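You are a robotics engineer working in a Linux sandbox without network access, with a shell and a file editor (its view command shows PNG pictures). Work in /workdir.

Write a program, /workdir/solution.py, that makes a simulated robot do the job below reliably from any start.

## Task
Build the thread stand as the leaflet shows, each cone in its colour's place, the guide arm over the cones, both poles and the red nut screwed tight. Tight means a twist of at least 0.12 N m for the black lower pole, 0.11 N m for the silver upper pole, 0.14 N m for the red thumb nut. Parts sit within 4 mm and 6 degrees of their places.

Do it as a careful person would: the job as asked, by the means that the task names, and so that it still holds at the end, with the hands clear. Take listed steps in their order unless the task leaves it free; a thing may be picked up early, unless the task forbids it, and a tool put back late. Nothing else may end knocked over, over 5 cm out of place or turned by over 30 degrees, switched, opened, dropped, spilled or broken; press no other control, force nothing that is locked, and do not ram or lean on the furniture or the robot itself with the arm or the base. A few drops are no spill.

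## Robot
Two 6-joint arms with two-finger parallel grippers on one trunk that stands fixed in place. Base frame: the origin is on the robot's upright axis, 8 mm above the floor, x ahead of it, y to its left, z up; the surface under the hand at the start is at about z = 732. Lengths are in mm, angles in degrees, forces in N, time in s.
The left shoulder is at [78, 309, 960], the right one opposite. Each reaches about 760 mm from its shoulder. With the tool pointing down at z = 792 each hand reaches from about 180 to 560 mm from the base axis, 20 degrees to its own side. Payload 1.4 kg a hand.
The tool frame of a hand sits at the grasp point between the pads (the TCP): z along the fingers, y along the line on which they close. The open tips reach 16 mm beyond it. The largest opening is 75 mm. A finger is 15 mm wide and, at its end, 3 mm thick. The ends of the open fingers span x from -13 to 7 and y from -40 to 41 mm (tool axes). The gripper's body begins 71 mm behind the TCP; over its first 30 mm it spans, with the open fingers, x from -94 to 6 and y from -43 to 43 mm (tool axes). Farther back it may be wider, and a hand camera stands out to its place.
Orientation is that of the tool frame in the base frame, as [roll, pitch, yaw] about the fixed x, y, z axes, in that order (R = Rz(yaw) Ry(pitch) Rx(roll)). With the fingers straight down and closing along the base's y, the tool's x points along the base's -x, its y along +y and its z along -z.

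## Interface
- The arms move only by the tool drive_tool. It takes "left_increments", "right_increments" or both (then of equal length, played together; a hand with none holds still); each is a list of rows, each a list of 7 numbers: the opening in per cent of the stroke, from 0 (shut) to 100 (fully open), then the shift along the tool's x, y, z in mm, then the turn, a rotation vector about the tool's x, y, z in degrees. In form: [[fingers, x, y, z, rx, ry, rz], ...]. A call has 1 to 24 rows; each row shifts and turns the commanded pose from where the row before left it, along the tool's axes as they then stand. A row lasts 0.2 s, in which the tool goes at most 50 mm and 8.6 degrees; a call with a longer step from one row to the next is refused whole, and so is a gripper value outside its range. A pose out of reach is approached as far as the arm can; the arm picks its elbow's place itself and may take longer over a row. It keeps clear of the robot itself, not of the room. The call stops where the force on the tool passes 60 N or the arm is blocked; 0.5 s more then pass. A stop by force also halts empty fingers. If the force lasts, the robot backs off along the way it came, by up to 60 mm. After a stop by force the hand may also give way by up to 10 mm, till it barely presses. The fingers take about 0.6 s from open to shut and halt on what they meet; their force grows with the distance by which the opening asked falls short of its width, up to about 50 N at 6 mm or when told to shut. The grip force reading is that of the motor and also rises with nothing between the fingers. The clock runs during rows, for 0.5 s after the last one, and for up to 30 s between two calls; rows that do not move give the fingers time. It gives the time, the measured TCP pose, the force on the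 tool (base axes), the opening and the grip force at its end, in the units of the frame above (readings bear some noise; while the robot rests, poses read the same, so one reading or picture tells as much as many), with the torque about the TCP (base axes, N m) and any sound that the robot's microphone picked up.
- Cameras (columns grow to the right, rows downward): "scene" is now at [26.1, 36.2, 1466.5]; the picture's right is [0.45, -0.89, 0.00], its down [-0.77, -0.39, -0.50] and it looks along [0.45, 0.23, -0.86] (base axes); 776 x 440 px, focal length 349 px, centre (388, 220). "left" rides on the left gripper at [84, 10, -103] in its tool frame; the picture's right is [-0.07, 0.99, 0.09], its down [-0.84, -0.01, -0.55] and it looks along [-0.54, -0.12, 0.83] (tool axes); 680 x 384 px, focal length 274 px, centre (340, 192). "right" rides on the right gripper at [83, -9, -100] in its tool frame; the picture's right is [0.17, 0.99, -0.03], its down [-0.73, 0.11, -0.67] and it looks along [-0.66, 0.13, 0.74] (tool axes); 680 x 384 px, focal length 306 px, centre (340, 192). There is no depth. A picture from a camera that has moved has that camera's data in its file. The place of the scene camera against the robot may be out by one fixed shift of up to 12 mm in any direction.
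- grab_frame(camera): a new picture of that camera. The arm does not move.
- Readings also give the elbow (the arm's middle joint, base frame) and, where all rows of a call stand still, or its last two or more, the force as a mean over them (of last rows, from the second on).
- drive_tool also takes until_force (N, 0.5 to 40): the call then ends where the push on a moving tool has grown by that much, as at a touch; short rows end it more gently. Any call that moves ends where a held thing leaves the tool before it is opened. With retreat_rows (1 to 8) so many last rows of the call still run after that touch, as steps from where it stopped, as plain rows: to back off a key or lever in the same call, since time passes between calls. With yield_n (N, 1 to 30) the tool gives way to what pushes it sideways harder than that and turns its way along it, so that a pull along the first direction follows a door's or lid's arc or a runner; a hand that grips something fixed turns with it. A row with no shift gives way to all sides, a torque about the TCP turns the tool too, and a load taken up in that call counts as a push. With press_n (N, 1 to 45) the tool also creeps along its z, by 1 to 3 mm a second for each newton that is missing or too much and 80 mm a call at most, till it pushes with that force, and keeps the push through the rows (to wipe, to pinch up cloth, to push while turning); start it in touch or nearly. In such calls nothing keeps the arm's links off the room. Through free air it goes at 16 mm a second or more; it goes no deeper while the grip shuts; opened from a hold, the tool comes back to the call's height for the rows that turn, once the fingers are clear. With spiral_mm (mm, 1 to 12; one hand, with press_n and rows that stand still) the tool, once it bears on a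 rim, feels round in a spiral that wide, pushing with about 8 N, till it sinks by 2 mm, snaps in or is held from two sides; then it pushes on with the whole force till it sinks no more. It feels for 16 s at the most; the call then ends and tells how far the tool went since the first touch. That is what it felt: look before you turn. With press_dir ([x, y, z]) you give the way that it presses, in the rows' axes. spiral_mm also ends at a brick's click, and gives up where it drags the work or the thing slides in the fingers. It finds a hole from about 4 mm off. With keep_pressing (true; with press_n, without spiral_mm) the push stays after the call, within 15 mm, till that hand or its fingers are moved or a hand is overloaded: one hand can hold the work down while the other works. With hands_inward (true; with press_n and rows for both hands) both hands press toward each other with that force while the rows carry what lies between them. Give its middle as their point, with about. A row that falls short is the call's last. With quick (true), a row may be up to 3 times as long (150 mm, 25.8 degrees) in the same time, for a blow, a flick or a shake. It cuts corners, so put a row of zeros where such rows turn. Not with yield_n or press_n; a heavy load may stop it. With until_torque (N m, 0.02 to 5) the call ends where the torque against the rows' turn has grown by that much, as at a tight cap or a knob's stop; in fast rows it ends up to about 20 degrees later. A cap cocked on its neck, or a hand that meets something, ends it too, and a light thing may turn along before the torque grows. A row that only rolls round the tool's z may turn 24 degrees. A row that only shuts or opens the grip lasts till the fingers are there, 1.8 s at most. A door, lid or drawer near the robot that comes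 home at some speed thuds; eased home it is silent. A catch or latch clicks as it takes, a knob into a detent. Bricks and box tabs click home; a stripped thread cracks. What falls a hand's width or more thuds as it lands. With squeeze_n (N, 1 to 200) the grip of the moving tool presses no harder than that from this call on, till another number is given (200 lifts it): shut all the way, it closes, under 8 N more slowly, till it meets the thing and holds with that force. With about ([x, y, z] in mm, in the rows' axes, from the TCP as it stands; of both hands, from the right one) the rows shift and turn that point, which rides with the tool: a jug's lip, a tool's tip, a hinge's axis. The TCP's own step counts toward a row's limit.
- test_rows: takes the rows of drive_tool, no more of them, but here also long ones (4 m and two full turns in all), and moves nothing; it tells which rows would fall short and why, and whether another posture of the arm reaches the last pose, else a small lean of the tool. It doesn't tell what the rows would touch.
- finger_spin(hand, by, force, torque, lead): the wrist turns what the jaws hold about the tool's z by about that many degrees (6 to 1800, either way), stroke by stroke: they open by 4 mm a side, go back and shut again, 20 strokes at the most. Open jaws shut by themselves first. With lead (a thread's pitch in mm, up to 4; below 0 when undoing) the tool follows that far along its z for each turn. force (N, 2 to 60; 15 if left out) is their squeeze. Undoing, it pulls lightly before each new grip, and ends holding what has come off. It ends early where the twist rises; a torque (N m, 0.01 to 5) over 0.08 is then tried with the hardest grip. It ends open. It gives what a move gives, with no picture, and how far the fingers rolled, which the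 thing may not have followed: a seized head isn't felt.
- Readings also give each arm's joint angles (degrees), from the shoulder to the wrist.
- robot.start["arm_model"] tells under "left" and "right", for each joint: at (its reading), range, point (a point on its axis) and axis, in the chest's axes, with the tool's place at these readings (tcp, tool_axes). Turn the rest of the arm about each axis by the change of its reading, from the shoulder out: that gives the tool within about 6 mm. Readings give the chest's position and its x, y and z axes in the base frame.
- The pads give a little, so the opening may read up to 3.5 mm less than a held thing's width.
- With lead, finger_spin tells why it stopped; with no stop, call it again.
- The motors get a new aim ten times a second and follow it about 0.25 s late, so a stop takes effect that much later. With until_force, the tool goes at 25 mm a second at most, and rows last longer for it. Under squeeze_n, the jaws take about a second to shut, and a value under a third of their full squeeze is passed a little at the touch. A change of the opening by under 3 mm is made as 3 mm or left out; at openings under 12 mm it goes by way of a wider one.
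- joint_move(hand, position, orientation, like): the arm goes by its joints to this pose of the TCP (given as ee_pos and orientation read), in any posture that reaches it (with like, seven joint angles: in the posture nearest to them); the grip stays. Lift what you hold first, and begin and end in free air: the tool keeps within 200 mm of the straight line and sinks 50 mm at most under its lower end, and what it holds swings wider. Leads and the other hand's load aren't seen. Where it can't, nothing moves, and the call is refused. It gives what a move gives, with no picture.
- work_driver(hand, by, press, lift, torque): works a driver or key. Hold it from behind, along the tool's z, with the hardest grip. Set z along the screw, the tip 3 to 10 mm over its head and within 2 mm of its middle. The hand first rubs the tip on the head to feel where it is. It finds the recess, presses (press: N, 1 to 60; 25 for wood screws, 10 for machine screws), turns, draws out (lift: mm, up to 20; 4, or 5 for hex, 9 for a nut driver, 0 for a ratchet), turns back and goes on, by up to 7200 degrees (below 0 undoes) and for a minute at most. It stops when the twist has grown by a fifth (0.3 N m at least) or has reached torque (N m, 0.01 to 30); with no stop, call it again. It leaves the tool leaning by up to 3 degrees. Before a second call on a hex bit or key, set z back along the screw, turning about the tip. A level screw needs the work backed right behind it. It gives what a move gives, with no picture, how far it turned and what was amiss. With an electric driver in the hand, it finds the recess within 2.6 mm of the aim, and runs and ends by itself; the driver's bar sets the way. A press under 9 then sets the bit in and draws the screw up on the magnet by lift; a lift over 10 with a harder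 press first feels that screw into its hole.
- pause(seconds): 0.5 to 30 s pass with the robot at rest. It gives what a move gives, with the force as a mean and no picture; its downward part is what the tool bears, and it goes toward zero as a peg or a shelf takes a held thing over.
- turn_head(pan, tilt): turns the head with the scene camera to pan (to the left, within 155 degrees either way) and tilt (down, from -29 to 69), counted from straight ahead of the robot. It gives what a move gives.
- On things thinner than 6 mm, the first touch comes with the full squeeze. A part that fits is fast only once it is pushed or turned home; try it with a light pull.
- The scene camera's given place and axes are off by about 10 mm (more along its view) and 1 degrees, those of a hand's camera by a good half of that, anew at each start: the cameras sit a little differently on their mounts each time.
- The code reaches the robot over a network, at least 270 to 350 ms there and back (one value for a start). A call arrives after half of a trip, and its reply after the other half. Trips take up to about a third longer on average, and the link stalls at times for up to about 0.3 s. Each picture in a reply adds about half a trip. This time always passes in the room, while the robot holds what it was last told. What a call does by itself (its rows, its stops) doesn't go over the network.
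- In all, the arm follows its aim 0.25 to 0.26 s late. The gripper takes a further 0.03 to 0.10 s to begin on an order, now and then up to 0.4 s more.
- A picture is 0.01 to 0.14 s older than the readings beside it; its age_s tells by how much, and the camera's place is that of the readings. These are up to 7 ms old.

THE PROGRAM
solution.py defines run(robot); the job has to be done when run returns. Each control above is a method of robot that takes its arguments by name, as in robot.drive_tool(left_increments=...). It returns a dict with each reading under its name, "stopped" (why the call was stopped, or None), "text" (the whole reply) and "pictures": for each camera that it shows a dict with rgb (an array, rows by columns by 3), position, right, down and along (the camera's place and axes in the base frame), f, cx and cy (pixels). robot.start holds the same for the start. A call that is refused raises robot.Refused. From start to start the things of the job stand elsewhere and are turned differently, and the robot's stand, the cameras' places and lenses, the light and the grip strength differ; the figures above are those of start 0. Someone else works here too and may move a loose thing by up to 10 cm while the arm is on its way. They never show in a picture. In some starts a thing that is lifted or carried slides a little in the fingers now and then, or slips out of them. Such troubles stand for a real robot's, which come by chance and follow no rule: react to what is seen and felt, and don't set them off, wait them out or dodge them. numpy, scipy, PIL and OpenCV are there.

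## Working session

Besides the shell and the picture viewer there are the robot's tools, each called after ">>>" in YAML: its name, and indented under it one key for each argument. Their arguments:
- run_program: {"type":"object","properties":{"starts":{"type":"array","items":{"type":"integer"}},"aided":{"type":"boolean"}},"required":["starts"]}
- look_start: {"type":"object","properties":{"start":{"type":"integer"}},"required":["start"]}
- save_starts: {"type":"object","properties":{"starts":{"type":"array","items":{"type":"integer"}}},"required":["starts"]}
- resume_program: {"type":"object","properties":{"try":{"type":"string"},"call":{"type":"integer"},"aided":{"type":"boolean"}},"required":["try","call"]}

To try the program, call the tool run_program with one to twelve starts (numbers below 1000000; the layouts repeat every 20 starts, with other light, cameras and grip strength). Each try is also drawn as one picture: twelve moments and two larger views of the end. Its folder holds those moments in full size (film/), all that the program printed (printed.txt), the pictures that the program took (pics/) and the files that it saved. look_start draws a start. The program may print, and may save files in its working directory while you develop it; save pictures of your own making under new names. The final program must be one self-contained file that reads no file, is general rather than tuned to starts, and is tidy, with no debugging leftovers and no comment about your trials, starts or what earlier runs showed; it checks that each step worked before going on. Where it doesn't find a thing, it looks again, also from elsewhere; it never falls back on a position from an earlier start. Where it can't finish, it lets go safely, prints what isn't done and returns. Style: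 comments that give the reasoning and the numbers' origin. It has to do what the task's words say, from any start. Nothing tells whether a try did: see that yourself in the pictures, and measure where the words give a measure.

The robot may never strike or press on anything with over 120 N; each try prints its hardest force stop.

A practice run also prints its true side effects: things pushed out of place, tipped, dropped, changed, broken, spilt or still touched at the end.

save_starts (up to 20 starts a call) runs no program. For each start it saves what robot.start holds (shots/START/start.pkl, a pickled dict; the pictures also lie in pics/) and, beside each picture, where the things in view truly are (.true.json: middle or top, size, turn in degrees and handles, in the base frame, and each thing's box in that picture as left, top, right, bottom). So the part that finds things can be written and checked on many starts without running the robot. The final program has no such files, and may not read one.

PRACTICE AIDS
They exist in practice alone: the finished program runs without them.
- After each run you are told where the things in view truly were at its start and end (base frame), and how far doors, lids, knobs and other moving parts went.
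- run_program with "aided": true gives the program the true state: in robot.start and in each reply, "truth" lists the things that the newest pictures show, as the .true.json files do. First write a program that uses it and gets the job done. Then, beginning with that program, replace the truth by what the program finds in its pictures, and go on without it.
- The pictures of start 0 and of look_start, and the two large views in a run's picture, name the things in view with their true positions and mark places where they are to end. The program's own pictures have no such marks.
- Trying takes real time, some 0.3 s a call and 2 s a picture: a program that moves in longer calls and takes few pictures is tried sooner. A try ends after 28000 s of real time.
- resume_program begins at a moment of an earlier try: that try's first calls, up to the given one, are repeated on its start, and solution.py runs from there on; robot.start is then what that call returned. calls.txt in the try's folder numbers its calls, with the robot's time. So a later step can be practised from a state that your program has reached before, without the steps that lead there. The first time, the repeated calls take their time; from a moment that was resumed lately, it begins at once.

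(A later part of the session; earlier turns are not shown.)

```bash
cd /workdir && cat src/a_geom.py src/b_shapes.py src/c_kin.py
```

```text
import itertools
from contextlib import suppress
from typing import NamedTuple

import cv2
import numpy as np
from scipy.spatial import ConvexHull
from scipy.spatial.transform import Rotation

# ----------------------------------------------------------------------------
# Frames. A pose is a 4 x 4 matrix; lengths are in mm and angles in degrees.
# ----------------------------------------------------------------------------
X, Y, Z = np.eye(3)
RAD = np.pi / 180
norm = np.linalg.norm


def unit(v):
    return np.asarray(v, float) / np.maximum(norm(v, axis=-1, keepdims=True), 1e-9)


def turn(vector):
    """The rotation matrix of a rotation vector."""
    return cv2.Rodrigues(np.asarray(vector, float) * RAD)[0]


def turn_of(R):
    """The rotation vector of a rotation matrix."""
    return Rotation.from_matrix(R).as_rotvec() / RAD


def swing(a, b):
    """The shortest rotation vector that takes direction a to direction b."""
    axis = np.cross(a, b)
    if norm(axis) < 1e-9:
        return np.zeros(3) if np.dot(a, b) > 0 else 180 * unit(np.cross(a, X + 0.3 * Y))
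    return unit(axis) * np.arctan2(norm(axis), np.dot(a, b)) / RAD


def pose(R=np.eye(3), p=(0, 0, 0)):
    T = np.eye(4)
    T[:3, :3], T[:3, 3] = R, p
    return T


def inv(T):
    return pose(T[:3, :3].T, -T[:3, :3].T @ T[:3, 3])


def apply(T, points):
    return np.asarray(points, float) @ T[:3, :3].T + T[:3, 3]


def shifted(T, by):
    return pose(T[:3, :3], T[:3, 3] + by)


def turned(T, vector, about):
    R = turn(vector)
    return pose(R, about - R @ about) @ T


def between(A, B, share):
    R = A[:3, :3] @ turn(share * turn_of(A[:3, :3].T @ B[:3, :3]))
    return pose(R, A[:3, 3] + share * (B[:3, 3] - A[:3, 3]))


def apart(A, B):
    """The distance and the angle between two poses."""
    return norm(A[:3, 3] - B[:3, 3]), norm(turn_of(A[:3, :3].T @ B[:3, :3]))


def level(v):
    return np.multiply(v, (1, 1, 0))


def heading(v):
    return np.arctan2(v[1], v[0]) / RAD


def wrap(angle):
    return (angle + 180) % 360 - 180


def tilt_of(T):
    return np.arccos(np.clip(T[2, 2], -1, 1)) / RAD


# ----------------------------------------------------------------------------
# Solids (for clearance and for what hides what) and edges (for the pictures).
# ----------------------------------------------------------------------------
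class Round:
    """A truncated cone along z."""

    def __init__(self, r0, z0, r1, z1, x=0.0, y=0.0):
        self.r0, self.z0, self.r1, self.z1, self.at = r0, z0, r1, z1, np.array([x, y, 0.0])
        self.slope = (r1 - r0) / (z1 - z0)

    def distance(self, P):
        z = np.clip(P[:, 2], self.z0, self.z1)
        side = np.hypot(P[:, 0] - self.at[0], P[:, 1] - self.at[1]) - self.r0 - self.slope * (z - self.z0)
        end = np.maximum(self.z0 - P[:, 2], P[:, 2] - self.z1)
        return np.where((side > 0) & (end > 0), np.hypot(side, end), np.maximum(side, end))

    def hides(self, P, eye, grow):
        """Which of the lines from the points P to the eye pass through the grown solid."""
        D, Q = eye - P, P - self.at
        dz = np.where(np.abs(D[:, 2]) < 1e-9, 1e-9, D[:, 2])
        ta, tb = (self.z0 - grow - Q[:, 2]) / dz, (self.z1 + grow - Q[:, 2]) / dz
        lo, hi = np.maximum(np.minimum(ta, tb), 0), np.minimum(np.maximum(ta, tb), 1)
        r, dr = self.r0 + grow + self.slope * (Q[:, 2] - self.z0), self.slope * dz
        a = D[:, 0] ** 2 + D[:, 1] ** 2 - dr ** 2
        b = Q[:, 0] * D[:, 0] + Q[:, 1] * D[:, 1] - r * dr
        c = Q[:, 0] ** 2 + Q[:, 1] ** 2 - r ** 2
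        t = np.array([lo, hi, np.clip(-b / np.maximum(a, 1e-9), lo, hi)])
        return (lo < hi) & ((a * t * t + 2 * b * t + c).min(0) < 0)

    def cloud(self, step):
        """Points all over the surface."""
        rings = [(r, z) for r, z in np.linspace((self.r0, self.z0), (self.r1, self.z1),
                                                int((self.z1 - self.z0) / step) + 2)]
        rings += [(r, self.z1) for r in np.arange(self.r1 - step, 0, -step)]
        return np.vstack([ring(r, z, max(6, int(2 * np.pi * r / step))) + self.at for r, z in rings])


class Hull:
    """The convex hull of some corners."""

    def __init__(self, corners):
        self.corners = np.asarray(corners, float)
        hull = ConvexHull(self.corners)
        self.faces, self.planes = hull.simplices, np.unique(hull.equations.round(5), axis=0)

    def distance(self, P):
        return (P @ self.planes[:, :3].T + self.planes[:, 3]).max(1)

    def hides(self, P, eye, grow):
        start = P @ self.planes[:, :3].T + self.planes[:, 3] - grow
        rate = (eye - P) @ self.planes[:, :3].T
        rate = np.where(np.abs(rate) < 1e-9, 1e-9, rate)
        t = -start / rate
        return np.where(rate < 0, t, 0).max(1, initial=0) < np.where(rate > 0, t, 1).min(1, initial=1)

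    def cloud(self, step):
        points = []
        for a, b, c in self.corners[self.faces]:
            n = int(max(norm(b - a), norm(c - a), norm(c - b)) / step) + 1
            i, j = np.nonzero(np.add.outer(np.arange(n + 1), np.arange(n + 1)) <= n)
            points.append(a + np.outer(i / n, b - a) + np.outer(j / n, c - a))
        points = np.vstack([self.corners] + points)
        return points[np.unique(np.round(points / step), axis=0, return_index=True)[1]]


def ring(r, z, n):
    a = np.linspace(0, 2 * np.pi, n, endpoint=False)
    return np.stack([r * np.cos(a), r * np.sin(a), np.full(n, float(z))], 1)


def slab(outline, z0, z1):
    return Hull([(x, y, z) for x, y in outline for z in (z0, z1)])


def box(x0, x1, y0, y1, z0, z1):
    return Hull(list(itertools.product((x0, x1), (y0, y1), (z0, z1))))


class Shape:
    """Solids, and the edges by which a camera knows them: the sides of round solids,
    circles (r, z, x, y) and straight lines. Faint edges help a fit but prove nothing."""

    def __init__(self, solids, sides=(), circles=(), lines=(), faint=(), step=5.0):
        self.solids, self.lines = solids, [(np.array(line, float), True) for line in lines]
        self.sides = [(s, True) for s in sides] + [(s, False) for s in faint if isinstance(s, Round)]
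        self.circles = [(c, True) for c in circles] + [(c, False) for c in faint if not isinstance(c, Round)]
        self.clouds = [s.cloud(step) for s in solids]
        self.cloud = np.vstack(self.clouds)
        self.low, self.high = self.cloud.min(0), self.cloud.max(0)
        self.middle = (self.low + self.high) / 2
        self.radius = norm(self.cloud - self.middle, axis=1).max()

    def distance(self, P):
        return np.min([s.distance(P) for s in self.solids], axis=0)

    def hides(self, P, eye, grow):
        hidden = np.zeros(len(P), bool)
        near = norm(np.cross(unit(P - eye), self.middle - eye), axis=1) < self.radius + grow + 1
        if near.any():
            hidden[near] = np.any([s.hides(P[near], eye, grow) for s in self.solids], axis=0)
        return hidden

    def edges(self, eye, pixel):
        """Points on the edges as seen from eye, their tangents, and which must show.
        pixel is the size of one in mm; circles of only a few are left out."""
        lines, found, step = list(self.lines), [], max(3.5 * pixel, self.radius / 22)
        for s, sure in self.sides:
            e = eye - s.at
            graze = (s.r0 + s.slope * (e[2] - s.z0)) / max(np.hypot(e[0], e[1]), 1e-6)
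            if abs(graze) < 0.95:
                for a in np.arctan2(e[1], e[0]) + np.array([-1, 1]) * np.arccos(graze):
                    out = np.array([np.cos(a), np.sin(a), 0])
                    lines.append((s.at + [out * s.r0 + Z * s.z0, out * s.r1 + Z * s.z1], sure))
        for (a, b), sure in lines:
            n = int(norm(b - a) / step) + 1
            found.append((a + np.outer((np.arange(n) + 0.5) / n, b - a), np.tile(unit(b - a), (n, 1)), [sure] * n))
        for (r, z, *at), sure in self.circles:
            P = ring(r, z, int(max(np.clip(3 * r / pixel, 10, 20), 2 * np.pi * r / step)) * (r > min(2 * pixel, 6)))
            found.append((P + [*(at or (0, 0)), 0], np.cross(Z, P) / r, np.full(len(P), sure)))
        return [np.concatenate(column) for column in zip(*found)]


def rim(outline, heights, trim=4.0):
    """The straight edges of an outline at some heights, without their rounded corners."""
    lines = []
    for a, b in zip(np.array(outline, float), np.roll(outline, -1, axis=0)):
        lines += [((*(a + trim * unit(b - a)), z), (*(b - trim * unit(b - a)), z)) for z in heights]
    return lines


def lathe(profile, sides, circles, faint=(), faint_sides=()):
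    solids = [Round(*piece) for piece in profile]
    return Shape(solids, [solids[i] for i in sides], circles, (), [*faint, *(solids[i] for i in faint_sides)], 4.0)


# ----------------------------------------------------------------------------
# The kit, measured by fitting these outlines to close pictures. A kit's size
# differs by some percent as a whole; that factor is estimated with the poses.
# Each part's origin is in the middle of its underside, z up.
# ----------------------------------------------------------------------------
FOOT_TOP, BOSS_TOP, STUD_TOP = 18.7, 28.4, 40.0
FOOT_HOLES = [(k * 84.2, -27.5) for k in (-1, 0, 1)]     # left to right, as the leaflet shows them
FOOT_STUD = (0.0, 45.9)
RACK_TOP, RACK_BLOCK_TOP = 20.9, 45.4
RACK_SPINDLES = [(x, -2.3, 7.5) for x in (-71.7, -23.9, 23.9)]
GUIDE_TOP, GUIDE_HUB_TOP = 4.4, 18.5
GUIDE_HOLES = [(k * 84.2, -36.8) for k in (-1, 0, 1)]
GUIDE_HUB = (0.0, 36.8)
LOWER_SHOULDER, LOWER_TOP = 119.0, 130.0
UPPER_SHOULDER, UPPER_TOP = 99.3, 128.0
SPINDLE_LENGTH, EYELET_STEM = 104.5, 4.3
SPINDLE_REST, CENTRE_REST, CONE_REST = 3.4, 36.0, 22.8      # heights over the foot's underside, once built
# How far a screwed part goes down over its stud, and how much of that takes turning.
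THREADS = {"lower pole": (11.6, 4.0), "upper pole": (9.4, 3.4), "nut": (9.6, 7.9)}
LEAFLET_UP = np.array([0, np.sin(30 * RAD), np.cos(30 * RAD)])   # it leans back by 30 degrees


def foot_shape():
    outline = [(-129.2, -68.9), (129.2, -68.9), (129.2, 10.6), (28.7, 67.9), (-28.7, 67.9), (-129.2, 10.6)]
    boss = Round(13.0, FOOT_TOP, 10.4, BOSS_TOP, *FOOT_STUD)
    stud = Round(3.3, BOSS_TOP, 3.3, STUD_TOP, *FOOT_STUD)
    return Shape([slab(outline, 0, FOOT_TOP), boss, stud], [stud], [(3.6, FOOT_TOP, *at) for at in FOOT_HOLES],
                 rim(outline, (0.3, FOOT_TOP)),
                 [(13.0, FOOT_TOP, *FOOT_STUD), (10.4, BOSS_TOP, *FOOT_STUD), (2.9, STUD_TOP, *FOOT_STUD)], step=7.0)


def rack_shape():
    board = [(-100.4, -98.0), (100.4, -98.0), (100.4, 98.0), (-100.4, 98.0)]
    block = [(-88.9, -15.7), (41.2, -15.7), (41.2, 11.2), (-88.9, 11.2)]
    return Shape([slab(board, 0, RACK_TOP), slab(block, RACK_TOP, RACK_BLOCK_TOP)], (),
                 [(4.3, RACK_TOP, x, -69.2) for x, _, _ in RACK_SPINDLES],
                 rim(board, (0, RACK_TOP)) + rim(block, (RACK_TOP, RACK_BLOCK_TOP))[:2], step=8.0)


def guide_shape():
    hub = Round(10.3, 0, 10.3, GUIDE_HUB_TOP, *GUIDE_HUB)
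    outline = [(-7.5, 30), (-7.5, -26.2), (-97.6, -26.2), (-97.6, -47.4), (97.6, -47.4), (97.6, -26.2),
               (7.5, -26.2), (7.5, 30)]
    return Shape([box(-97.6, 97.6, -47.4, -26.2, 0, GUIDE_TOP), box(-7.5, 7.5, -28, 30, 0, GUIDE_TOP), hub], [hub],
                 [(4.3, GUIDE_TOP, *at) for at in GUIDE_HOLES]
                 + [(r, z, *GUIDE_HUB) for r, z in ((10.3, GUIDE_HUB_TOP), (3.8, GUIDE_HUB_TOP), (10.3, 0.2))],
                 rim(outline, (0, GUIDE_TOP))[:-2], step=4.0)


def on_leaflet(points):
    """Points given across and up the sheet, in the leaflet's frame."""
    points = np.array(points, float)
    return points[:, :1] * X + points[:, 1:] * LEAFLET_UP


def leaflet_shape():
    sheet = on_leaflet([(-223.5, 6), (223.5, 6), (223.5, 324.5), (-223.5, 324.5)])
    plan = on_leaflet([(114, 29.5), (206.5, 29.5), (206.5, 58.5), (170, 79.5), (150, 79.5), (114, 58.5)])
    lines = [line for corners in (sheet, plan) for line in zip(corners, np.roll(corners, -1, axis=0))]
    return Shape([Hull([*sheet, (-223.5, 165, 0), (223.5, 165, 0)])], lines=lines, step=14.0)


CONE = lathe([(25.5, 0, 25.0, 9.6), (27.5, 9.6, 21.5, 93.2), (21.5, 93.2, 13.8, 98.0), (13.8, 98.0, 13.0, 104.8)],
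             [1], [(27.5, 9.6), (21.5, 93.2), (10.4, 104.8)], [(13.8, 98.0), (13.0, 104.8)])
SHAPES = {
    "foot": foot_shape(), "rack": rack_shape(), "guide arm": guide_shape(), "leaflet": leaflet_shape(),
    "teal cone": CONE, "orange cone": CONE, "cream cone": CONE,
    "dish": lathe([(37.0, 0, 37.0, 3.5), (10.1, 3.5, 10.1, 16.5)], [], [(37.0, 0), (37.0, 3.5)],
                  [(10.1, 16.5), (4.0, 16.5)]),
    "centre": lathe([(20.2, 0, 15.1, 28.4)], [], [(15.1, 28.4), (3.8, 28.4)], [(20.2, 0)], [0]),
    "eyelet": lathe([(3.8, 0, 3.8, 4.3), (6.9, 4.3, 6.9, 13.0)], [1], [(6.9, 4.3), (6.9, 13.0)],
                    [(3.8, 0), (2.5, 13.6), (2.5, -0.1)], [0]),
    "nut": lathe([(8.0, 0, 8.0, 5.1), (14.5, 5.1, 14.5, 15.6)], [1], [(14.5, 5.1), (14.5, 15.6), (3.6, 15.6)],
                 [(8.0, 0)], [0]),
    "spindle": lathe([(3.7, 0, 3.7, SPINDLE_LENGTH)], [0], [], [(3.7, 0.6), (3.7, SPINDLE_LENGTH - 0.6)]),
    "lower pole": lathe([(8.25, 0, 8.25, LOWER_SHOULDER), (3.65, LOWER_SHOULDER, 3.65, LOWER_TOP)], [0, 1],
                        [(8.25, 0), (8.25, LOWER_SHOULDER)], [(3.65, LOWER_TOP - 0.6)]),
    "upper pole": lathe([(7.5, 0, 7.5, UPPER_SHOULDER), (3.65, UPPER_SHOULDER, 3.65, UPPER_TOP)], [0, 1],
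                        [], [(7.5, 0), (7.5, UPPER_SHOULDER), (3.65, UPPER_TOP - 0.6)]),
}
CONES = ("teal cone", "orange cone", "cream cone")
STEEL = ("spindle", "upper pole")


def finger_shape(side):
    """A finger in tool axes, its pad at y = 0: a triangular plate, straight on the camera's
    side. Its outline was triangulated from pictures at different openings."""
    cuts = [(15.0, -5.3, 0, 2.8), (-12.2, -29.5, 1, 7.7), (-44.8, -62.0, 4, 21.5), (-57.0, -94.0, 5, 23.0)]
    solids = [Hull([(x, side * y, z) for z, back, *faces in pair for x in (back, 5.4) for y in faces])
              for pair in zip(cuts, cuts[1:])]
    line = np.array([(5.3, 21.5, -44.8), (5.3, 7.7, -12.2), (5.4, 2.75, 15.1), (5.1, 0.2, 14.7), (-5.3, 0.15, 14.8),
                     (-17.8, 0.2, 1.0), (-36.2, 1.4, -19.2)]) * [1, side, 1]
    return Shape(solids, lines=list(zip(line, line[1:])), step=9.0)


# The rest of the robot, from the task's figures and from pictures of it; a little generous.
FINGERS = {side: finger_shape(side) for side in (-1, 1)}
PALM = Shape([box(-95, 8, -50, 50, -82, -55), Round(31, -190, 31, -82, -44, 0)], step=14.0)
HOUSING = Shape([Hull([(x, y, z) for x, z in ((88.5, -105), (102.5, -121.5), (82, -138.5), (68, -122))
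                       for y in (-25, 25)]), box(-15, 75, -13, 13, -130, -117)], step=10.0)     # the camera on its rod
WRIST = Shape([box(-105, -30, -33, 33, 20, 106), box(-45, 38, -42, 42, -38, 45)], step=22.0)
FOREARM = Shape([box(-98, 35, -45, 45, -40, 70), box(-95, -25, -36, 36, 70, 245)], step=25.0)
UPPER_ARM = Shape([Round(52, -40, 48, 264)], step=28.0)
TRUNK = Shape([box(-80, 160, -450, 450, 865, 895), Round(40, 895, 40, 1400, -45, 0),
               Round(55, 895, 55, 1010, 60, 300), Round(55, 895, 55, 1010, 60, -300)], step=18.0)
TIP_CORNERS = [(-5.3, 0, 15), (5.4, 0, 15)]
STROKE = 75.0


# ----------------------------------------------------------------------------
# The arms. Link lengths and joint ranges are those of robot.start["arm_model"];
# the angles are base, shoulder, elbow, wrist pitch, wrist yaw and roll.
# ----------------------------------------------------------------------------
HANDS = ("left", "right")
OTHER = {"left": "right", "right": "left"}
ROOTS = {"left": np.array([60.0, 300.0, 960.0]), "right": np.array([60.0, -300.0, 960.0])}
LINKS = np.array([(0, 0, 0), (20, 0, 0), (0, 0, 264), (-60, 0, 245), (0, 0, 74), (0, 0, 0)], float)
AXES = np.array([Z, Y, Y, Y, -X, Z])
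TO_TCP = np.array([44.0, 0.0, 166.3])
# Some degrees inside the stops; the elbow is straight at 14 degrees and must stay bent.
JOINT_LOW = np.array([-110, -60, 24, -85, -75, -114.0])
JOINT_HIGH = np.array([110, 114, 168, 85, 75, 114.0])
# Rough masses (kg) and their places in each link; how much they bend the joints is estimated.
MASSES = [(0, (0, 0, 0)), (1.0, (0, 0, 132)), (0.8, (-30, 0, 122)), (0.45, (0, 0, 37)), (0.4, (0, 0, 0)),
          (0.7, (4, 0, 81))]
POINTING_DOWN = np.diag([-1.0, 1.0, -1.0])


def link_frames(hand, q):
    """The frames of the six links, then of the tool."""
    R, p, frames = np.eye(3), ROOTS[hand], np.tile(np.eye(4), (7, 1, 1))
    for i in range(6):
        p = p + R @ LINKS[i]
        R = R @ turn(AXES[i] * q[i])
        frames[i, :3, :3], frames[i, :3, 3] = R, p
    frames[6, :3, :3], frames[6, :3, 3] = R, p + R @ TO_TCP
    return frames


def joints_for(hand, T):
    """The joint angles for a tool pose, elbow up, or None beyond the arm's length."""
    wrist = T[:3, 3] - T[:3, :3] @ TO_TCP - ROOTS[hand]
    base = heading(wrist)
    R = turn(-Z * base) @ T[:3, :3]
    yaw, lean = np.arcsin(np.clip(R[1, 2], -1, 1)) / RAD, np.arctan2(R[0, 2], R[2, 2]) % (2 * np.pi)
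    out = np.hypot(wrist[0], wrist[1]) - LINKS[1, 0] - LINKS[4, 2] * np.sin(lean)
    up = wrist[2] - LINKS[4, 2] * np.cos(lean)
    upper, fore = LINKS[2, 2], norm(LINKS[3])
    cosine = (out * out + up * up - upper * upper - fore * fore) / (2 * upper * fore)
    if abs(cosine) > 1:
        return None
    bend = np.arccos(cosine)
    shoulder = (np.arctan2(out, up) - np.arctan2(fore * np.sin(bend), upper + fore * cosine)) / RAD
    elbow = (bend + np.arctan2(-LINKS[3, 0], LINKS[3, 2])) / RAD
    roll = heading(turn(X * yaw) @ turn(-Y * lean / RAD) @ R[:, 0])
    return np.array([base, shoulder, elbow, lean / RAD - shoulder - elbow, yaw, roll])


def joint_room(q):
    """Degrees left to the nearest joint limit."""
    return -99.0 if q is None else min((q - JOINT_LOW).min(), (JOINT_HIGH - q).min())


def joint_axes(frames):
    return np.einsum("ijk,ik->ij", frames[:6, :3, :3], AXES)


def gravity_torques(frames):
    """N m on each joint from the links beyond it."""
    weights = np.array([m * 9.81e-3 for m, _ in MASSES])
    places = np.array([apply(T, at) for T, (_, at) in zip(frames, MASSES)])
    beyond = np.triu(np.ones((6, 6))) * weights
    lever = beyond @ places - beyond.sum(1)[:, None] * frames[:6, :3, 3]
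    axes = joint_axes(frames)
    return lever[:, 0] * axes[:, 1] - lever[:, 1] * axes[:, 0]


def tool_turn(yaw, pitch):
    """Fingers closing level and leaning by pitch from straight down, toward the heading yaw."""
    return turn(Z * yaw) @ turn(-Y * pitch) @ POINTING_DOWN


def yaw_of(T):
    return heading(T[:3, 1]) - 90


def turn_twists(axes, points):
    """Columns (v, w): a point p moves by v + w x p for a degree about each axis."""
    return np.hstack([np.cross(points, axes), axes]).T * RAD


def free_twists(R, point):
    """The same for a mm along and a degree about each of the axes R at a point."""
    return np.hstack([np.vstack([R, np.zeros((3, 3))]), turn_twists(R.T, np.tile(point, (3, 1)))])


def nudged(T, step):
    return pose(turn(step[3:]) @ T[:3, :3], T[:3, 3] + step[:3])


def camera_pose(picture):
    u, _, v = np.linalg.svd(np.array([picture["right"], picture["down"], picture["along"]]).T)
    return pose(u @ v, picture["position"])


def read_pose(reply, hand):
    R = Rotation.from_euler("xyz", reply[hand + "_orientation"], degrees=True).as_matrix()
    return pose(R, reply[hand + "_ee_pos"])


# ----------------------------------------------------------------------------
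# What is known. One Kalman filter holds the errors of both arms and of the three
# cameras, the table's height, the kit's size and the pose of every thing, so each
# picture improves all of them. Frames give their pose and how it moves with the state.
# ----------------------------------------------------------------------------
class Belief:
    SIZE = 270

    def __init__(self):
        self.x, self.P = np.zeros(self.SIZE), np.zeros((self.SIZE, self.SIZE))
        self.free = list(range(self.SIZE))

    def add(self, mean, spread):
        index = np.array([self.free.pop(0) for _ in spread])
        self.reset(index, mean, spread)
        return index

    def reset(self, index, mean, spread):
        self.x[index], self.P[index, :], self.P[:, index] = mean, 0, 0
        self.loosen(index, spread)

    def loosen(self, index, spread):
        """Add doubt: standard deviations, or a matrix whose columns are independent errors."""
        spread = np.diag(spread) if np.ndim(spread) == 1 else np.asarray(spread)
        self.P[np.ix_(index, index)] += spread @ spread.T

    def twists(self, *blocks):
        V = np.zeros((6, self.SIZE))
        for index, columns in blocks:
            V[:, index] = columns
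        return V


class Table:
    def __init__(self, belief):
        self.belief = belief
        self.index = belief.add([738.0], [8.0])     # "about 732", and the stand differs by a centimetre

    def pose(self):
        return pose(p=Z * self.belief.x[self.index])

    def twists(self):
        return self.belief.twists((self.index, np.eye(6)[:, 2:3]))


class Head:
    def __init__(self, belief):
        self.belief, self.read = belief, np.eye(4)
        self.index = belief.add(0, [5.0] * 3)       # the task's fixed shift of up to 12 mm

    def pose(self):
        return shifted(self.read, self.belief.x[self.index])

    def twists(self):
        return self.belief.twists((self.index, np.eye(6)[:, :3]))


class Arm:
    """True tool pose = mounting error, then the joints as read + offsets + sag + play."""
    PLAY = np.array([0.12, 0.04, 0.06, 0.08, 0.10, 0.12])      # degrees that the model leaves unexplained

    def __init__(self, belief, hand, reply):
        self.belief, self.hand, self.root = belief, hand, ROOTS[hand]
        self.mounting = belief.add(0, [10, 10, 8, 0.7, 0.9, 0.7])
        self.offsets = belief.add(0, [0.5, 0.8, 1.0, 3.0, 3.0, 2.0])
        self.sag = belief.add([0, 0.045, 0.03, 0.4, 1.4, 0], [0, 0.03, 0.05, 0.25, 0.5, 0])      # degrees per N m
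        self.play = belief.add(0, self.PLAY)
        self.q = joints_for(hand, read_pose(reply, hand))
        self.gap = reply[hand + "_finger_gap"]

    def moved_to(self, read):
        """Take a new reading. A joint that has turned may rest elsewhere in its play."""
        q = joints_for(self.hand, read)
        if q is not None:
            keep = np.exp(-np.maximum(np.abs(q - self.q) - 0.05, 0) / 4)
            b = self.belief
            b.x[self.play] *= keep
            b.P[self.play, :] *= keep[:, None]
            b.P[:, self.play] *= keep
            b.loosen(self.play, self.PLAY * np.sqrt(1 - keep ** 2))
            self.q = q

    def strain(self, times=3):
        """A push bends the arm by about 0.3 mm a newton, which the readings don't show."""
        self.belief.loosen(self.play, times * self.PLAY)

    def base(self):
        step = self.belief.x[self.mounting]
        return shifted(turned(np.eye(4), step[3:], self.root), step[:3])

    def errors(self, q):
        x = self.belief.x
        return x[self.offsets] + x[self.play] + x[self.sag] * gravity_torques(link_frames(self.hand, q))

    def frames(self, q=None):
        q = self.q if q is None else q
        return self.base() @ link_frames(self.hand, q + self.errors(q))

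    def pose(self, q=None):
        return self.frames(q)[6]

    def solve(self, T):
        """The readings at which the tool is truly at T, or None."""
        q = joints_for(self.hand, inv(self.base()) @ T)
        return None if q is None else q - self.errors(q - self.belief.x[self.offsets])

    def twists(self):
        frames = self.frames()
        joints = turn_twists(joint_axes(frames), frames[:6, :3, 3])
        return self.belief.twists((self.mounting, free_twists(np.eye(3), frames[0, :3, 3])), (self.offsets, joints),
                                  (self.play, joints), (self.sag, joints * gravity_torques(frames)))


class Frame:
    """A frame that rides on another at an uncertain place."""

    def __init__(self, parent, local, spread):
        self.belief, self.parent, self.local = parent.belief, parent, local
        self.index = self.belief.add(0, spread)

    def relative(self):
        return nudged(self.local, self.belief.x[self.index])

    def pose(self):
        return self.parent.pose() @ self.relative()

    def twists(self):
        V, T = self.parent.twists(), self.parent.pose()
        V[:, self.index] = free_twists(T[:3, :3], (T @ self.relative())[:3, 3])
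        return V


class Thing(Frame):
    """A part of the kit: on the table, on another part or in a hand."""

    def __init__(self, kind, size, parent, local, spread):
        super().__init__(parent, local, spread)
        self.kind, self.shape, self.size = kind, SHAPES[kind], size
        self.axis = np.array([*(GUIDE_HUB if kind == "guide arm" else (0, 0)), 0.0])    # where it mates
        self.shown = 0.0        # share of its edges that the last picture should have shown
        self.match = None       # share of those that it did show; None if out of sight
        self.support = 0.0      # the same with its faint edges counted in
        self.steady = False     # a hand's camera has seen it since it last moved
        self.built = False
        self.tight = False

    def scale(self):
        return self.belief.x[self.size][0]

    def relative(self):
        T = super().relative()
        if isinstance(self.parent, Thing):
            T[:3, 3] *= self.scale()
        return T

    def root(self):
        return self.parent.root() if isinstance(self.parent, Thing) else self

    def point(self, local):
        return apply(self.pose(), np.multiply(local, self.scale()))

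    def put(self, parent, local, spread):
        self.parent, self.local, self.steady = parent, local, False
        if isinstance(parent, Thing):
            self.local = pose(local[:3, :3], local[:3, 3] / self.scale())
        self.belief.reset(self.index, 0, spread)

    def loosen(self, spread):
        self.belief.loosen(self.index, spread)

    def doubt(self, pivot, shift, tilt):
        """Independent errors of the pose, as columns: shifts, and turns about a pivot in the parent's frame."""
        errors = np.diag(np.r_[shift, tilt].astype(float))
        errors[:3, 3:] = np.cross(np.diag(tilt) * RAD, self.relative()[:3, 3] - pivot).T
        return errors

    def leeway(self):
        """How it may have moved unnoticed. In a hand it slides down or pivots between the pads;
        on a pin or in a hole it rocks, and the guide arm swings."""
        if isinstance(self.parent, Arm):
            slide = np.r_[3 * self.parent.pose()[2, :3], 0, 0, 0]
            return np.c_[self.doubt(Z * 8, (1.2, 0.2, 1.2), (0.5, 4, 0.5)), slide]
        if isinstance(self.parent, Thing):
            pivot = apply(self.relative(), self.axis)
            return self.doubt(pivot, (0.5, 0.5, 1.5), (1.5, 1.5, 5 * (self.kind == "guide arm")))
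        return np.diag(lying(3, 4 * (self.spread()[5] > 0)))

    def spread(self):
        return np.sqrt(np.maximum(self.belief.P[self.index, self.index], 0))


class Finger:
    """Rides on the tool; its outline in a picture shows where the camera sits on the hand."""
    size, kind = None, "finger"

    def __init__(self, arm, side):
        self.arm, self.side, self.shape, self.twists = arm, side, FINGERS[side], arm.twists

    def pose(self):
        return self.arm.pose() @ pose(p=Y * self.side * self.arm.gap / 2)

    def scale(self):
        return 1.0


def lying(shift, spin=0.0, height=0.1, tilt=0.0):
    """Standard deviations for a thing that rests on a level face."""
    return [shift, shift, height, tilt, tilt, spin]
```

```bash
cd /workdir && cat src/d_world.py
```

```text
# ----------------------------------------------------------------------------
# Pictures.
# ----------------------------------------------------------------------------
class View:
    """One picture, with the camera frame that took it."""

    def __init__(self, picture, camera):
        self.camera, self.f = camera, float(picture["f"])
        self.centre = np.array([picture["cx"], picture["cy"]]) - 0.5       # pixel centres lie on whole numbers
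        self.rgb = np.asarray(picture["rgb"], np.float32)
        self.smooth = cv2.GaussianBlur(self.rgb, (0, 0), 0.6)
        self.size = np.array(self.rgb.shape[1::-1])
        # An edge must stand out from the camera's grain, which most neighbours differ by.
        self.grain = max(1.0, float(np.median(norm(self.smooth[::3, 2::3] - self.smooth[::3, :-2:3], axis=2))))
        self.maps, self.tones, self.found = None, None, []

    def project(self, P, C=None):
        C = self.camera.pose() if C is None else C
        local = (P - C[:3, 3]) @ C[:3, :3]
        return local[..., :2] / np.maximum(local[..., 2:], 1.0) * self.f + self.centre

    def inside(self, uv, border=4):
        return ((uv > border) & (uv < self.size - 1 - border)).all(-1)

    def on_plane(self, uv, z):
        """Where the rays through these pixels meet a level plane."""
        C = self.camera.pose()
        flat = (np.asarray(uv, float) - self.centre) / self.f
        ray = np.concatenate([flat, np.ones_like(flat[..., :1])], -1) @ C[:3, :3].T
        return C[:3, 3] + ray * (z - C[2, 3]) / np.minimum(ray[..., 2:], -1e-3)

    def edge_maps(self):
        """For eight directions, how clearly an edge crosses each pixel that way (0 to 1)."""
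        if self.maps is None:
            soft = cv2.GaussianBlur(self.rgb, (0, 0), 1.0)
            gx, gy = cv2.Sobel(soft, -1, 1, 0, scale=1 / 8), cv2.Sobel(soft, -1, 0, 1, scale=1 / 8)
            xx, xy, yy = (np.einsum("ijk,ijk->ij", a, b) for a, b in ((gx, gx), (gx, gy), (gy, gy)))
            power = xx + yy + 1e-6
            strength = np.sqrt(power) / (np.sqrt(power) + 2 * self.grain) * power / (power + 0.3 * self.grain ** 2)
            c, s = (xx - yy) / power, 2 * xy / power
            self.maps = np.array([cv2.GaussianBlur(strength * np.maximum(c * np.cos(a) + s * np.sin(a), 0) ** 2,
                                                   (0, 0), 0.8) for a in np.arange(8, dtype=np.float32) * np.pi / 4])
        return self.maps

    def nearest_edges(self, uv, normals, reach):
        """For each point, how far along its normal the likeliest edge is, and a weight for it."""
        along = np.arange(-2.5 * reach - 2, 2.5 * reach + 2.01, 0.5)
        line = uv[:, None] + along[:, None] * normals[:, None]
        beside = normals[:, None, ::-1] * [1, -1]
        profile = np.mean([cv2.remap(self.smooth, (line + k * beside).astype(np.float32), None, cv2.INTER_LINEAR,
                                     borderMode=cv2.BORDER_REPLICATE) for k in (-1, 0, 1)], axis=0)
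        slope = norm(profile[:, 4:] - profile[:, :-4], axis=2) / self.grain
        left, mid, right, along = slope[:, :-2], slope[:, 1:-1], slope[:, 2:], along[3:-3]
        merit = (mid > left) * (mid >= right) * (mid > 1.8) * np.minimum(mid, 12) * np.exp(-0.5 * (along / reach) ** 2)
        best = np.arange(len(uv)), merit.argmax(1)
        left, mid, right, found = left[best], mid[best], right[best], merit[best] > 0
        offset = along[best[1]] + 0.25 * (left - right) / np.minimum(left - 2 * mid + right, -1e-6)
        return np.where(found, offset, 0), np.where(found, np.minimum(mid / 7, 1), 0)


class Outline:
    """The visible edge points of a body in one picture, in the body's frame."""

    def __init__(self, body, view, points, tangents, sure):
        self.body, self.view, self.points, self.tangents, self.sure = body, view, points, tangents, sure

    def predict(self, C, camera_twists):
        """Pixels, normals, and how the pixels move with the state (n x 2 x state)."""
        body, view = self.body, self.view
        T = body.pose()
        P = apply(T, self.points * body.scale())
        uv = view.project(P, C)
        normals = unit(view.project(P + 0.1 * self.tangents @ T[:3, :3].T, C) - uv)[:, ::-1] * [1, -1]
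        depth = np.maximum((P - C[:3, 3]) @ C[:3, 2], 1.0)
        per_mm = (view.f * C[:3, :2].T - (uv - view.centre)[:, :, None] * C[:3, 2]) / depth[:, None, None]
        J = np.concatenate([per_mm, np.cross(P[:, None], per_mm)], 2).reshape(-1, 6) @ (body.twists() - camera_twists)
        J = J.reshape(len(P), 2, -1)
        if body.size is not None:
            J[:, :, body.size[0]] = np.einsum("nij,nj->ni", per_mm, P - body.root().pose()[:3, 3])
        return uv, normals, J


def hand_bodies(T, gap):
    """(shape, pose, scale) of the fingers, the palm and the camera with the tool at T."""
    fingers = [(shape, T @ pose(p=Y * side * gap / 2), 1.0) for side, shape in FINGERS.items()]
    return fingers + [(PALM, T, 1.0), (HOUSING, T, 1.0)]


class World:
    """The belief, the bodies that it is about, and the fitting of pictures to them."""
    FOUND = 0.55        # a fit in the right place finds 0.7 to 1 of its edges, one in clutter about 0.3

    def __init__(self, start):
        self.belief = belief = Belief()
        self.table, self.head = Table(belief), Head(belief)
        self.size = belief.add([1.0], [0.025])
        self.leaflet_size = belief.add([1.0], [0.0])
        self.arms = {hand: Arm(belief, hand, start) for hand in HANDS}
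        # The spreads of the cameras' places are the task's figures.
        self.cameras = {"scene": Frame(self.head, np.eye(4), [7, 7, 11, 0.8, 0.8, 0.8])}
        for hand, arm in self.arms.items():
            mount = inv(read_pose(start, hand)) @ camera_pose(start["pictures"][hand])
            self.cameras[hand] = Frame(arm, mount, [4, 4, 4, 0.4, 0.4, 0.4])
        self.things = []
        self.missed = {}            # for a kind, the body of the one that was last missed
        self.phantoms = []          # (kind, place) of finds that a closer look didn't bear out
        self.unseen_height = 120.0  # hands stay this far over the table until the survey is done
        self.table_top = None       # the table's outline, once the scene camera has seen it

    def table_z(self):
        return self.table.pose()[2, 3]

    def add(self, kind, parent, local, spread):
        self.things.append(Thing(kind, self.leaflet_size if kind == "leaflet" else self.size, parent, local, spread))
        return self.things[-1]

    def forget(self, thing):
        for rider in [t for t in self.things if t.parent is thing]:
            self.forget(rider)
        self.things.remove(thing)
        self.belief.reset(thing.index, 0, np.zeros(6))
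        self.belief.free += list(thing.index)

    def all(self, kind):
        return [t for t in self.things if t.kind == kind]

    def one(self, kind):
        return next(iter(self.all(kind)), None)

    def held(self, hand):
        return next((t for t in self.things if t.parent is self.arms[hand]), None)

    def arm_bodies(self, hand, q=None, gap=None):
        arm = self.arms[hand]
        frames = arm.frames(q)
        return (hand_bodies(frames[6], arm.gap if gap is None else gap)
                + [(WRIST, frames[3], 1.0), (FOREARM, frames[2], 1.0), (UPPER_ARM, frames[1], 1.0)])

    def robot_bodies(self, hands=HANDS):
        return [body for hand in hands for body in self.arm_bodies(hand)] + [(TRUNK, np.eye(4), 1.0)]

    def view(self, name, picture):
        read = camera_pose(picture)
        if name == "scene":
            self.head.read = read
        else:
            self.arms[name].moved_to(read @ inv(self.cameras[name].local))
        return View(picture, self.cameras[name])

    def blockers(self, hands=HANDS):
        """All that can hide an edge: (shape, inverse pose, scale, thing or None)."""
        return ([(t.shape, inv(t.pose()), t.scale(), t) for t in self.things]
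                + [(shape, inv(T), 1.0, None) for shape, T, _ in self.robot_bodies(hands)])

    def visible(self, P, eye, blockers, owner=None):
        """Which points the eye sees. Other bodies are grown, since their edges confuse too."""
        seen = np.ones(len(P), bool)
        middle = P.mean(0)
        width, way = norm(P - middle, axis=1).max(), unit(middle - eye)
        for shape, into, scale, thing in blockers:
            local_eye = apply(into, eye) / scale
            to_middle = shape.middle - local_eye
            if shape is HOUSING and norm(to_middle) < 75:
                continue        # the eye's own
            if norm(to_middle) ** 2 - (to_middle @ into[:3, :3] @ way) ** 2 < (shape.radius + 2 * width + 5) ** 2:
                grow = -0.15 if thing is not None and (thing is owner or thing.kind in CARRIERS) else 1.0
                seen &= ~shape.hides(apply(into, P) / scale, local_eye, grow)
        return seen

    def outline(self, view, body, blockers):
        """The body's visible edges, or None if too little of it shows."""
        C, T, scale = view.camera.pose(), body.pose(), body.scale()
        eye = apply(inv(T), C[:3, 3]) / scale
        points, tangents, sure = body.shape.edges(eye, norm(eye - body.shape.middle) / view.f)
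        P = apply(T, points * scale)
        # Closer than 65 mm, the model's own errors would be more than a pixel.
        seen = view.inside(view.project(P, C)) & ((P - C[:3, 3]) @ C[:3, 2] > 65)
        if seen.any():
            seen[seen] = self.visible(P[seen], C[:3, 3], blockers, body)
            body.shown = seen.sum() / max(1, (~body.shape.hides(points, eye, -0.15)).sum())
        return Outline(body, view, points[seen], tangents[seen], sure[seen]) if (seen & sure).sum() >= 8 else None

    def predict(self, view, outlines):
        C, V = view.camera.pose(), view.camera.twists()
        return [outline.predict(C, V) for outline in outlines]

    def search(self, view, outlines, ignore=None):
        """Move the state to where the outlines lie best on edges, within its doubt."""
        belief = self.belief
        uv, normals, J = (np.concatenate(column) for column in zip(*self.predict(view, outlines)))
        some = np.linspace(0, len(uv) - 1, min(len(uv), 160)).astype(int)
        uv, normals, J = uv[some], normals[some], J[some].reshape(2 * len(some), -1)
        # The few ways in which the doubt can shift the picture, and by how many pixels each.
        JP = J @ belief.P
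        power, modes = np.linalg.eigh(JP @ J.T)
        keep = np.flatnonzero(power > 0.6 ** 2 * len(uv))[::-1][:6]
        if not len(keep):
            return
        power, modes = power[keep], modes[:, keep]
        pixels = np.sqrt(power / len(uv))
        maps = view.edge_maps() if ignore is None else view.edge_maps() * ~ignore
        way = np.round(np.arctan2(normals[:, 1], normals[:, 0]) / np.pi * 8).astype(int) % 8

        def merit(tries):
            at = np.clip(np.round(uv + ((tries * np.sqrt(power)) @ modes.T).reshape(len(tries), -1, 2)),
                         0, view.size - 1).astype(int)
            return maps[way, at[..., 1], at[..., 0]].mean(1) - 0.004 * (tries ** 2).sum(1)

        step = 1.5
        while np.prod(2 * np.floor(3.2 * pixels / step) + 1) > 12000:
            step *= 1.1
        tries = np.array(list(itertools.product(*[np.arange(-n, n + 1) * step / p
                                                  for p, n in zip(pixels, np.floor(3.2 * pixels / step))])))
        best = tries[np.argsort(-merit(tries))[:12]]
        random = np.random.default_rng(0)
        for width in step * 0.6 ** np.arange(1, 6):
            near = best[:, None] + random.normal(size=(len(best), 50, len(keep))) * np.minimum(width / pixels, 1)
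            near[:, 0] = best
            merits = merit(near.reshape(-1, len(keep))).reshape(len(best), -1)
            best = near[np.arange(len(best)), merits.argmax(1)]
        belief.x += JP.T @ modes @ (best[merits.max(1).argmax()] / np.sqrt(power))

    def refine(self, view, outlines, prior):
        """Iterated Kalman update from the state prior. Returns the covariance that goes with
        the new state, and which points of each outline lie on edges."""
        belief = self.belief
        for reach in (2.5, 1.8, 1.3, 1.0, 0.8):
            rows, misfits, hits = [], [], []
            for outline, (uv, normals, J) in zip(outlines, self.predict(view, outlines)):
                offset, weight = view.nearest_edges(uv, normals, reach)
                hits.append((np.abs(offset) < 1.1) & (weight > 0))
                weight = np.sqrt(weight * min(1, 80 / len(uv))) / (1 + (1.5 * offset / reach) ** 2) / (0.5 * reach)
                # Edge errors aren't independent: the model is good to 0.2 mm, and steel mirrors what is
                # behind it, so a whole outline may be shifted, swollen or tapered. Take that part out.
                distance = norm(apply(outline.body.pose(), outline.points.mean(0)) - view.camera.pose()[:3, 3])
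                outward = (uv - uv.mean(0)) / (norm(uv.std(0)) + 1e-6)
                swell = np.sign((outward * normals).sum(1, keepdims=True)) * (2.5 if outline.body.kind in STEEL else 1)
                common = np.c_[normals, swell, swell * outward]
                u, s, _ = np.linalg.svd(common * weight[:, None] * np.hypot(0.15, 0.15 * view.f / distance), False)
                block = np.c_[np.einsum("ni,nij->nj", normals, J), offset] * weight[:, None]
                block -= u @ ((1 - 1 / np.sqrt(1 + s * s))[:, None] * (u.T @ block))
                rows.append(block[:, :-1])
                misfits.append(block[:, -1])
            H, misfit = np.vstack(rows), np.concatenate(misfits)
            used = np.flatnonzero(H.any(0) & (belief.P.diagonal() > 0))
            H, P = H[:, used], belief.P[used]
            information = H.T @ H
            gain = np.linalg.solve(np.eye(len(used)) + P[:, used] @ information, P).T
            belief.x = prior + gain @ H.T @ (misfit + H @ (belief.x - prior)[used])
        P = belief.P - gain @ information @ P
        return (P + P.T) / 2, hits

    def fit(self, view, bodies, blockers, accept=None, ignore=None):
        """Fit bodies to a picture together, and keep what is learnt from those that match."""
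        belief, prior = self.belief, self.belief.x.copy()
        outlines = [o for o in (self.outline(view, body, blockers) for body in bodies) if o]
        if not outlines:
            return []
        self.search(view, outlines, ignore)
        while outlines:
            P, hits = self.refine(view, outlines, prior)
            for outline, hit in zip(outlines, hits):
                outline.body.match, outline.body.support = hit[outline.sure].mean(), hit.mean()
            good = [o for o in outlines if o.body.match >= self.FOUND and (accept is None or accept(o.body))]
            if len(good) == len(outlines):
                belief.P = P
                return [o.body for o in good]
            if sum(min(len(o.points), 60) for o in good) < 0.35 * sum(min(len(o.points), 60) for o in outlines):
                break
            outlines = good
        belief.x = prior
        return []

    def fit_fingers(self, view, hand):
        return len(self.fit(view, [Finger(self.arms[hand], side) for side in FINGERS], [])) == 2

    def fit_camera(self, view, things):
        """Fit well known things together. If most of them don't match, try again with more play in the arm."""
        belief, arm, fits = self.belief, view.camera.parent, []
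        prior = belief.x, belief.P
        for play in (0, 5):
            belief.x, belief.P = prior[0].copy(), prior[1].copy()
            if play:
                arm.strain(play)
            found = self.fit(view, things, self.blockers())
            shown = [t for t in things if t.match is not None and t.parent is not arm]
            share = np.average([t in found for t in shown], weights=[t.shown for t in shown]) if shown else 1
            fits.append((share - 0.04 * play, found, belief.x, belief.P, [(t.match, t.support) for t in things]))
            if share > 0.65 or arm is self.head:
                break
        _, found, belief.x, belief.P, matches = max(fits, key=lambda fit: fit[0])
        for thing, match in zip(things, matches):
            thing.match, thing.support = match
        return found

    def track(self, view):
        """Fit a picture to the known things: the well known ones together, which fixes the
        camera, then each doubtful one by itself. Returns those that were found."""
        belief = self.belief
        for thing in self.things:
            thing.shown, thing.match = 0.0, None
            if thing.parent is self.table:
                thing.loosen(lying(0.04, 0.01 * (thing.kind in CARRIERS), 0))
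        steady = [t for t in self.things if t.steady or t.root() is not t and not t.built
                  or t.parent is self.table and self.unseen_height and t.kind != "leaflet"]
        found = self.fit_camera(view, steady)
        for thing in sorted(self.things, key=lambda t: -t.shape.radius):
            if thing not in steady and thing.kind != "leaflet":
                found += self.fit(view, [thing], self.blockers(), lambda t: has_colour(self, view, t))
        for thing in self.things:
            thing.local = nudged(thing.local, belief.x[thing.index])
            belief.x[thing.index] = 0
            thing.steady |= thing in found and view.camera.parent is not self.head
        return found
```

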